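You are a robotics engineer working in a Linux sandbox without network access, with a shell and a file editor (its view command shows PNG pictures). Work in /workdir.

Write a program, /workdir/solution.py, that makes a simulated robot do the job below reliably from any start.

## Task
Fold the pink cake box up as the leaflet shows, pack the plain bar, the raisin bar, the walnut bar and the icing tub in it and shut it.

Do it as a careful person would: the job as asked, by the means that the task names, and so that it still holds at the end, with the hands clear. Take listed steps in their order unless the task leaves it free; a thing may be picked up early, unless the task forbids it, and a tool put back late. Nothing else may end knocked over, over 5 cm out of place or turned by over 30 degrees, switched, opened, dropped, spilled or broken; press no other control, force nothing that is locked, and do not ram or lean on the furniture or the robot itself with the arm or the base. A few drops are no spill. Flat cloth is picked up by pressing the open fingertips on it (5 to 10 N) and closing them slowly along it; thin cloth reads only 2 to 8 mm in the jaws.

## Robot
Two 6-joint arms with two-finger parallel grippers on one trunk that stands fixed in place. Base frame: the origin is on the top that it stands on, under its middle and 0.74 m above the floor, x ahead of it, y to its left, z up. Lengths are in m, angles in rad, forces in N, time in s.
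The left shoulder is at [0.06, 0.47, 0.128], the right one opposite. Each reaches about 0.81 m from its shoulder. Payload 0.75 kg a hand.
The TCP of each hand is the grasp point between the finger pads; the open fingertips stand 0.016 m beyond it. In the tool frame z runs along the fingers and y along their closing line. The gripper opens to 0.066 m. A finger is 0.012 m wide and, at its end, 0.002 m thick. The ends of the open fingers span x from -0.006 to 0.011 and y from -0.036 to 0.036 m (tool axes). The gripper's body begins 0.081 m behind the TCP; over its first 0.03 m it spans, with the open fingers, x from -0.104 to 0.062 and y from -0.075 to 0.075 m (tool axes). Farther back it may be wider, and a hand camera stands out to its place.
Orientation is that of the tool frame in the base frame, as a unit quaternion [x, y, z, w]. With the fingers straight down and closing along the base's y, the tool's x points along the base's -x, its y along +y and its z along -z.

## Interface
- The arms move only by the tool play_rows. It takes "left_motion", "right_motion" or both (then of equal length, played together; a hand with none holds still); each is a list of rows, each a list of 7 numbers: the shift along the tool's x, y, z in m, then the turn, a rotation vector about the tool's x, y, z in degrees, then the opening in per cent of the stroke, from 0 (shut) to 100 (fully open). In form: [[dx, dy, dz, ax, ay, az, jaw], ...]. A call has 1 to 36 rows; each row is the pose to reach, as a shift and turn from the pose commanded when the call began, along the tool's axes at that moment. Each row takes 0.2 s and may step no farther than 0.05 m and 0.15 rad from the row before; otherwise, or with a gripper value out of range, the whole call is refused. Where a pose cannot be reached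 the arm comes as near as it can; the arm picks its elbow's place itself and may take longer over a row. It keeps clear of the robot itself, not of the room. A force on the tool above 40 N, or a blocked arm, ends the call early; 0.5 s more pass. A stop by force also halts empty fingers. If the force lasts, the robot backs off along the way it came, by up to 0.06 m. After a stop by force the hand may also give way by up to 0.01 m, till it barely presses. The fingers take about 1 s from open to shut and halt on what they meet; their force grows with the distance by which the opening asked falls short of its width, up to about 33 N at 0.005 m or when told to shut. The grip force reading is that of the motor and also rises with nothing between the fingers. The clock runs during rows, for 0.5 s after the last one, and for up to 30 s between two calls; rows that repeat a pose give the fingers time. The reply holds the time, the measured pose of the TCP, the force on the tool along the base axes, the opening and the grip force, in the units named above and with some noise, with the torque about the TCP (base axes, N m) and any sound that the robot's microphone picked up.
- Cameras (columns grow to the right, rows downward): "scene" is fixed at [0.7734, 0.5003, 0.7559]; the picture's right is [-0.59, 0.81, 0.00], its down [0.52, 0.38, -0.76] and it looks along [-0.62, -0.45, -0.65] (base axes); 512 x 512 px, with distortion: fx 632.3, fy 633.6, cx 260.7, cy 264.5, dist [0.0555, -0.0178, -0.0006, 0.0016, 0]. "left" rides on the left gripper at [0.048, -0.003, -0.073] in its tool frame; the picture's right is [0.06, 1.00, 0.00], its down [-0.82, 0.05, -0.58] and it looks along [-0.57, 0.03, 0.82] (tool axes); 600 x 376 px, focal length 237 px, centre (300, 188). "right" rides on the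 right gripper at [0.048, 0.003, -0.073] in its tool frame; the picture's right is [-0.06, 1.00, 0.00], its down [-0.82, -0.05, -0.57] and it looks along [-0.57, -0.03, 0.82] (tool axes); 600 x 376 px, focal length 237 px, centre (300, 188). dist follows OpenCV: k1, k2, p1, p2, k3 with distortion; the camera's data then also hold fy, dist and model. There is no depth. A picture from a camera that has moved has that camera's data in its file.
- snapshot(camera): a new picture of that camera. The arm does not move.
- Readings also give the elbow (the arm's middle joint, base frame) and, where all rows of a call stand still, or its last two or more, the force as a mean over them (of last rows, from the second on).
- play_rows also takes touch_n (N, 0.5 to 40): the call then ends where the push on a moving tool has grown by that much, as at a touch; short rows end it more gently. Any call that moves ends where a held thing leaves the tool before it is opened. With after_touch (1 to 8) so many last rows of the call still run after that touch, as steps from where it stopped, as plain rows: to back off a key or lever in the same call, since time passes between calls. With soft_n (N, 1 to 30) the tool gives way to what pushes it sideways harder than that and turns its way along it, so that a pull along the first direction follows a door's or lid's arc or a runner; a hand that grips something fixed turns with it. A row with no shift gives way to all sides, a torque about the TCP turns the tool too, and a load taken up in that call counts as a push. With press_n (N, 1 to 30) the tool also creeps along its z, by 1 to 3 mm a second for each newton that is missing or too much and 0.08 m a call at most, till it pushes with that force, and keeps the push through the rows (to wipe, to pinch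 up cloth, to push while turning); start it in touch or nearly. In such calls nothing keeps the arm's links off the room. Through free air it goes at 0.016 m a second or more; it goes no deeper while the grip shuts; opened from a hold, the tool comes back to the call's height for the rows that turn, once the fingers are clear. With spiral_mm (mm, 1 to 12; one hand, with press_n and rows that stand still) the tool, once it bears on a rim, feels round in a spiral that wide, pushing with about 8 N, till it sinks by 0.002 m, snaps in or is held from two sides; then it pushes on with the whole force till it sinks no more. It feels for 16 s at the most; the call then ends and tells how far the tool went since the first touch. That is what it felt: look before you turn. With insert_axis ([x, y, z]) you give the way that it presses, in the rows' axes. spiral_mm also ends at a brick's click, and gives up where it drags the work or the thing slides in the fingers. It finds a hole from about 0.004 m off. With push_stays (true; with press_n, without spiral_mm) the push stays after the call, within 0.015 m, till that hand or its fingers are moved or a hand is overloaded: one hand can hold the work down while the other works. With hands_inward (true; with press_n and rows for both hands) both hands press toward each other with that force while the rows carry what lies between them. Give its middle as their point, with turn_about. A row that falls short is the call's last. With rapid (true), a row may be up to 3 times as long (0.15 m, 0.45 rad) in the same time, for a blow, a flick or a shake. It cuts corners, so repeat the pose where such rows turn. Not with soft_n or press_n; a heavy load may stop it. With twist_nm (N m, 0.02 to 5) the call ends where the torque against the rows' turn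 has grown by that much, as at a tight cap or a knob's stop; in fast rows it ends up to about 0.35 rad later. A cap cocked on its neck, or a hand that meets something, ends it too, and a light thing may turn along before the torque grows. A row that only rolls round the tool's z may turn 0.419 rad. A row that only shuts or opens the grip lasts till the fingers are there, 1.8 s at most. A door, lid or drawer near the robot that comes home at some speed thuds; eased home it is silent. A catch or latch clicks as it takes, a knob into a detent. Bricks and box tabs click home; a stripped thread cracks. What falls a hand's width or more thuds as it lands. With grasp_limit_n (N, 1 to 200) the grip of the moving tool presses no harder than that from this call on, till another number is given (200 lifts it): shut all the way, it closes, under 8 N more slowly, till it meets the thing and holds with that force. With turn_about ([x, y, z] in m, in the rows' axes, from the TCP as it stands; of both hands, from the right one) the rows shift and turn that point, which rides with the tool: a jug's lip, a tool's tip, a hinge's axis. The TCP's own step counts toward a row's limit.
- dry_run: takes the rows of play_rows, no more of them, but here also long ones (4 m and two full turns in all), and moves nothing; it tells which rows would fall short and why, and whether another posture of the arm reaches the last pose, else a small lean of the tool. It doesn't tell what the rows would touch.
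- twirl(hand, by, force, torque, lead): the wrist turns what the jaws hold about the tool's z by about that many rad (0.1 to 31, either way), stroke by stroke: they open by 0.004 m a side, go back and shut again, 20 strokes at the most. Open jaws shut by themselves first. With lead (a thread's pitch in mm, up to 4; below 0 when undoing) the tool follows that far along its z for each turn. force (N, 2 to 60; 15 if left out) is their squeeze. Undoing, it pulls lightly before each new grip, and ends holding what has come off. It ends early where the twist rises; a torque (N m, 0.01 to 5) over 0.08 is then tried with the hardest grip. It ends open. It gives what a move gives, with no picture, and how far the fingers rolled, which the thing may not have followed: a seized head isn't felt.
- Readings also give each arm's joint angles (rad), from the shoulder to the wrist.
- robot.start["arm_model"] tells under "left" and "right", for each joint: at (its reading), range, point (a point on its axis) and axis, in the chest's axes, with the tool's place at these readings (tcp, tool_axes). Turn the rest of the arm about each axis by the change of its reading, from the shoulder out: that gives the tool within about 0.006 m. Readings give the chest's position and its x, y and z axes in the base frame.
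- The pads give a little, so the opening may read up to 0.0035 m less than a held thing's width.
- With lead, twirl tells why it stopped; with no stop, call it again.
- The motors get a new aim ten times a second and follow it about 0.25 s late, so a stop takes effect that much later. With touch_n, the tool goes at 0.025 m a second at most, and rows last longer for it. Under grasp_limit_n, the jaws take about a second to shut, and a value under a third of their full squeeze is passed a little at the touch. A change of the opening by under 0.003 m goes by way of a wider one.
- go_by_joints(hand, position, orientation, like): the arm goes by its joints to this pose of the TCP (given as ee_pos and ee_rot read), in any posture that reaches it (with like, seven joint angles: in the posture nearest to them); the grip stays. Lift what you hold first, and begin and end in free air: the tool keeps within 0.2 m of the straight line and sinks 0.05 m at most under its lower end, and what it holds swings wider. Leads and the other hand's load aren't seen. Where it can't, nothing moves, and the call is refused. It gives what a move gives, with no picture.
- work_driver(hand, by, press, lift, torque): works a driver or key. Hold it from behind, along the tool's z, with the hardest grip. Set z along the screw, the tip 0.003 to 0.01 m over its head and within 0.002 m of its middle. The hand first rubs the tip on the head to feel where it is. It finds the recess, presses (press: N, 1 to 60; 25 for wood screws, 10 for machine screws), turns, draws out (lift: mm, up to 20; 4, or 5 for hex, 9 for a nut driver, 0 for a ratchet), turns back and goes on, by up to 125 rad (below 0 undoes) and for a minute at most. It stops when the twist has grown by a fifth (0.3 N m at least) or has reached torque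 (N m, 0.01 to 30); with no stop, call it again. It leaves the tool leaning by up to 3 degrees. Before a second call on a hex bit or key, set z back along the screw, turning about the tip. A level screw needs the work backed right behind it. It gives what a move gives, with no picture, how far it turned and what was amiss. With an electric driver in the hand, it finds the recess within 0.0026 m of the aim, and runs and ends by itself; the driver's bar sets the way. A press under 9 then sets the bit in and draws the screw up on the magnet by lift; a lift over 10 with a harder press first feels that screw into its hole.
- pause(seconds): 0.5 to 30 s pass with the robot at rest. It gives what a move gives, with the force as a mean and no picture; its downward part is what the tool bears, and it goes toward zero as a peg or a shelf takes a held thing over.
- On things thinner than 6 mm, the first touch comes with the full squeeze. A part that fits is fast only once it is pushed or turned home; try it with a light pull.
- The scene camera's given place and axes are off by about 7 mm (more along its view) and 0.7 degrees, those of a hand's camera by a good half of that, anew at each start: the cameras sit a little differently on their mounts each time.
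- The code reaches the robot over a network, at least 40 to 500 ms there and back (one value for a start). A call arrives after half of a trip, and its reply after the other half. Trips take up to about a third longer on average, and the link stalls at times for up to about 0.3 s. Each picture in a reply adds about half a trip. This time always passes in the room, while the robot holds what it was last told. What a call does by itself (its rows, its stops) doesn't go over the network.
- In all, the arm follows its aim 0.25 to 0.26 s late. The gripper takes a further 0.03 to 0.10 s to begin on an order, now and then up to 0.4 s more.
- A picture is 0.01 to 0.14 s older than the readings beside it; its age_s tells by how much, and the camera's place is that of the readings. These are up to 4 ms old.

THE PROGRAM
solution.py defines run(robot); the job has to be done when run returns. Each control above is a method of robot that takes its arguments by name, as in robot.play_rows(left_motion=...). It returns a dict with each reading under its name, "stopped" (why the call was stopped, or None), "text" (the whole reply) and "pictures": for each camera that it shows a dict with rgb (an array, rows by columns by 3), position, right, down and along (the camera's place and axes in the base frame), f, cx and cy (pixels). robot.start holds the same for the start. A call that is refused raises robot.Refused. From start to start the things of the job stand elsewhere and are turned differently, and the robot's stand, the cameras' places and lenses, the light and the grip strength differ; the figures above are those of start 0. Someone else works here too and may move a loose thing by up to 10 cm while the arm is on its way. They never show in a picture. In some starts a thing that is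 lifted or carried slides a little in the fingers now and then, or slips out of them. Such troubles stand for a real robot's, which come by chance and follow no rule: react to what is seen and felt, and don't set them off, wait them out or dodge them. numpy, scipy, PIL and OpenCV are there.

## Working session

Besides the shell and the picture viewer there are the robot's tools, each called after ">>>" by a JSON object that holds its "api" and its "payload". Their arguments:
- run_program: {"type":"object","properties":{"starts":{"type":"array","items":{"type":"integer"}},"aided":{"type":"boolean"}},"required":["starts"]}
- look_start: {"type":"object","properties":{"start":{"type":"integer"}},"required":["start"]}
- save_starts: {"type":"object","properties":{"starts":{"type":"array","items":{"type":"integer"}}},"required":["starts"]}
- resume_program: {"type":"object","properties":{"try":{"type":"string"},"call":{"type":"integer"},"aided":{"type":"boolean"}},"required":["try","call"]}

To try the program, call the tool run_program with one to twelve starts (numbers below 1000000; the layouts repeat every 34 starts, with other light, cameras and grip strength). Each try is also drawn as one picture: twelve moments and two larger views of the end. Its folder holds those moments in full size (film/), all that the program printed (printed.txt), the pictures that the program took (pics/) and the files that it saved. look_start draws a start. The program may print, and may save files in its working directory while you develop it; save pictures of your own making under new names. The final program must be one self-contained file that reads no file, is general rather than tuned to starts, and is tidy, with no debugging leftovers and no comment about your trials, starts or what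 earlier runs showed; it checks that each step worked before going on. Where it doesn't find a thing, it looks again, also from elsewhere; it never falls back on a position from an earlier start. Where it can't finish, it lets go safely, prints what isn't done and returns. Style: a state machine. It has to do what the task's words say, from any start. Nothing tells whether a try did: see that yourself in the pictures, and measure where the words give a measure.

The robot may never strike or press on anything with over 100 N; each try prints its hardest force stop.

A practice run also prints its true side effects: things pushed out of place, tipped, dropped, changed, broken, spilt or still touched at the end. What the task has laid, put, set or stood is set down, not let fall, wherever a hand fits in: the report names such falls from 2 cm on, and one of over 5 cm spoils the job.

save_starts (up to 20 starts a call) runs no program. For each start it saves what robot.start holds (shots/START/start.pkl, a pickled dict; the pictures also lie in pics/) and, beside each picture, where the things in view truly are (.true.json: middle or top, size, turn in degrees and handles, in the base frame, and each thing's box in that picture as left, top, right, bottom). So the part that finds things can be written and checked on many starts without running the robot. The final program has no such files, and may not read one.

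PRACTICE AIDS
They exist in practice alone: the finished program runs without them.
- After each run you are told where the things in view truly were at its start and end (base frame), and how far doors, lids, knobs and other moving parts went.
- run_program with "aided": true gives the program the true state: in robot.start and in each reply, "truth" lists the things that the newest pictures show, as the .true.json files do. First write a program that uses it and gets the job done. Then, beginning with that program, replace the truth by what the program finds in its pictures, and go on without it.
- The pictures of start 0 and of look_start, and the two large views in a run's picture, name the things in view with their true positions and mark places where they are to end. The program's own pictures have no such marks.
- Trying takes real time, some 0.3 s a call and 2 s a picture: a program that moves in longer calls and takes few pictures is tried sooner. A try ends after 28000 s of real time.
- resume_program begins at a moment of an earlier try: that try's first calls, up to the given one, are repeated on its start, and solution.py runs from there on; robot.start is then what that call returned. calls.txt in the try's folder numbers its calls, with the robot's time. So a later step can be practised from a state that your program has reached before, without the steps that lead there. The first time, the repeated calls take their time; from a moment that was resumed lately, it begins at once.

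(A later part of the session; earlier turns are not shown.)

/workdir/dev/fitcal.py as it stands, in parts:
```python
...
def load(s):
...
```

```bash
cd /workdir && cut -c1-150 runs/042_start12/printed.txt | head -9; python3 - <<'E'
import json,glob,numpy as np
rows=[]
for k in range(34):
    T={}
    for f in glob.glob(f'shots/{k}/pics/*.true.json'):
        d=json.load(open(f)); d=d if isinstance(d,list) else d.get('things',d)
        for t in d: T[t['name']]=t
    s=''
    for n in('plain bar','raisin bar','walnut bar','icing tub'):
        if n in T:
            c=np.array(T[n].get('centre') or T[n].get('middle'))*1000; s+=f" {n[:3]}({c[0]:.0f},{c[1]:.0f},{T[n]['yaw']:.0f}) r{np.hypot(c[0]-60,c[1]-470):.0f}"
    print(k,s,[n for n in T if 'pink' not in n and n not in('plain bar','raisin bar','walnut bar','icing tub','small cutting board')])
E
```

```text
{'stopped': None, 'text': "left hand would fall short: row 7, 8, 9, 10, 11 (row 7: the arm would meet the robot's body; short by 0.009 m and 0.0 rad; 
-90 90 -20 left hand would fall short: row 7, 8, 9, 10, 11 (row 7: the arm would meet the robot's body; short by 0.009 m and 0.0 rad; no clear posture
-90 90 60 left hand would fall short: row 7, 8, 9, 10, 11 (row 7: the arm would meet the robot's body; short by 0.005 m and 0.0 rad; no clear posture 
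-90 90 140 left hand would fall short: row 8, 9, 10, 11 (row 8: the arm would meet the robot's body; short by 0.009 m and 0.0 rad; no clear posture re
-90 100 -20 left hand would fall short: row 8, 9, 10, 11 (row 8: the arm would meet the robot's body; short by 0.008 m and 0.0 rad; no clear posture r
-90 100 60 left hand would fall short: row 9, 10, 11 (row 9: the arm would meet the robot's body; short by 0.013 m and 0.0 rad; no clear posture reach
-90 100 140 left hand would fall short: row 9, 10, 11 (row 9: the arm would meet the robot's body; short by 0.008 m and 0.0 rad; no clear posture reac
-90 80 -20 left hand would fall short: row 6, 7, 8, 9, 10, 11 (row 6: the arm would meet the robot's body; short by 0.01 m and 0.0 rad; no clear postu
-90 80 60 left hand would fall short: row 3, 4, 5, 6, 7, 8, 9, 10, 11 (row 3: the arm would meet the robot's body; short by 0.005 m and 0.0 rad; no cl
0  pla(255,303,97) r257 rai(183,310,89) r202 wal(112,293,98) r184 ici(42,294,94) r177 []
1  pla(257,269,87) r281 rai(187,289,79) r221 wal(114,284,88) r194 ici(46,296,84) r175 []
2  pla(228,250,87) r277 rai(158,269,79) r224 wal(85,265,88) r207 ici(17,277,84) r198 []
3  pla(258,271,85) r281 rai(188,294,77) r218 wal(115,292,86) r186 ici(48,307,82) r163 []
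4  pla(242,265,99) r274 rai(169,269,91) r229 wal(99,249,100) r224 ici(30,246,96) r226 []
5  pla(208,300,93) r225 rai(136,312,85) r175 wal(64,300,94) r170 ici(-5,306,90) r176 []
6  pla(232,295,94) r245 wal(88,292,95) r180 ici(19,295,91) r180 []
7  pla(249,244,80) r295 rai(182,272,72) r233 wal(109,276,81) r200 ici(43,297,77) r174 []
8  pla(224,305,108) r233 rai(151,297,100) r195 wal(85,266,109) r206 ici(17,252,105) r222 []
9  pla(269,298,89) r271 rai(198,315,81) r208 wal(125,308,90) r175 ici(57,318,86) r152 []
10  pla(210,226,71) r286 rai(148,264,63) r224 wal(76,280,72) r191 ici(14,310,68) r166 []
11  pla(277,281,89) r288 rai(206,298,81) r226 wal(133,291,90) r193 ici(65,301,86) r169 []
12  pla(207,283,98) r238 rai(134,288,90) r196 wal(64,270,99) r200 ici(-6,268,95) r213 []
13  pla(229,267,81) r264 rai(161,293,73) r204 wal(88,297,82) r175 ici(22,316,78) r159 []
14  pla(266,288,89) r275 rai(195,304,81) r214 wal(122,297,90) r184 ici(54,306,86) r164 []
15  pla(220,264,81) r261 rai(153,291,73) r202 wal(80,294,82) r177 ici(13,314,78) r163 []
16  pla(270,255,81) r301 rai(202,281,73) r236 wal(129,284,82) r198 ici(62,303,78) r167 []
17  pla(217,297,93) r234 rai(145,308,85) r183 wal(73,296,94) r174 ici(4,301,90) r178 []
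18  pla(277,312,93) r268 rai(205,324,85) r206 wal(133,312,94) r174 ici(64,317,90) r153 []
19  pla(237,271,96) r266 rai(165,279,88) r218 wal(93,264,97) r209 ici(24,265,93) r208 []
20  pla(284,305,100) r278 rai(211,308,92) r221 wal(141,287,101) r200 ici(72,284,97) r186 []
21  pla(221,234,76) r286 rai(156,266,68) r225 wal(83,275,77) r196 ici(19,300,73) r175 []
22  pla(252,292,100) r262 rai(180,296,92) r211 wal(109,275,101) r201 ici(40,272,97) r199 []
23  pla(248,256,82) r285 rai(179,281,74) r223 wal(106,283,83) r193 ici(40,301,79) r170 []
24  pla(229,284,103) r251 rai(156,283,95) r210 wal(87,258,104) r214 ici(18,250,100) r224 []
25  pla(207,276,85) r243 rai(138,298,77) r189 wal(65,296,86) r174 []
26  pla(284,300,91) r281 rai(212,315,83) r217 wal(140,305,92) r183 ici(71,312,88) r158 []
27  pla(206,252,84) r262 rai(137,275,76) r210 wal(64,274,85) r196 ici(-4,290,81) r191 []
28  pla(241,295,105) r252 rai(168,292,97) r208 wal(100,266,106) r208 ici(31,257,102) r215 []
29  pla(229,218,67) r303 rai(170,261,59) r236 wal(100,282,68) r192 ici(41,317,64) r154 []
30  pla(270,245,85) r308 rai(201,267,77) r247 wal(128,266,86) r215 ici(60,281,82) r189 []
31  pla(222,269,83) r258 rai(154,294,75) r200 wal(81,294,84) r177 ici(14,311,80) r166 []
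32  pla(205,285,93) r235 rai(133,297,85) r188 wal(61,285,94) r185 ici(-8,289,90) r193 []
33  pla(250,269,82) r277 rai(182,295,74) r213 wal(109,297,83) r180 ici(42,315,79) r156 []
```

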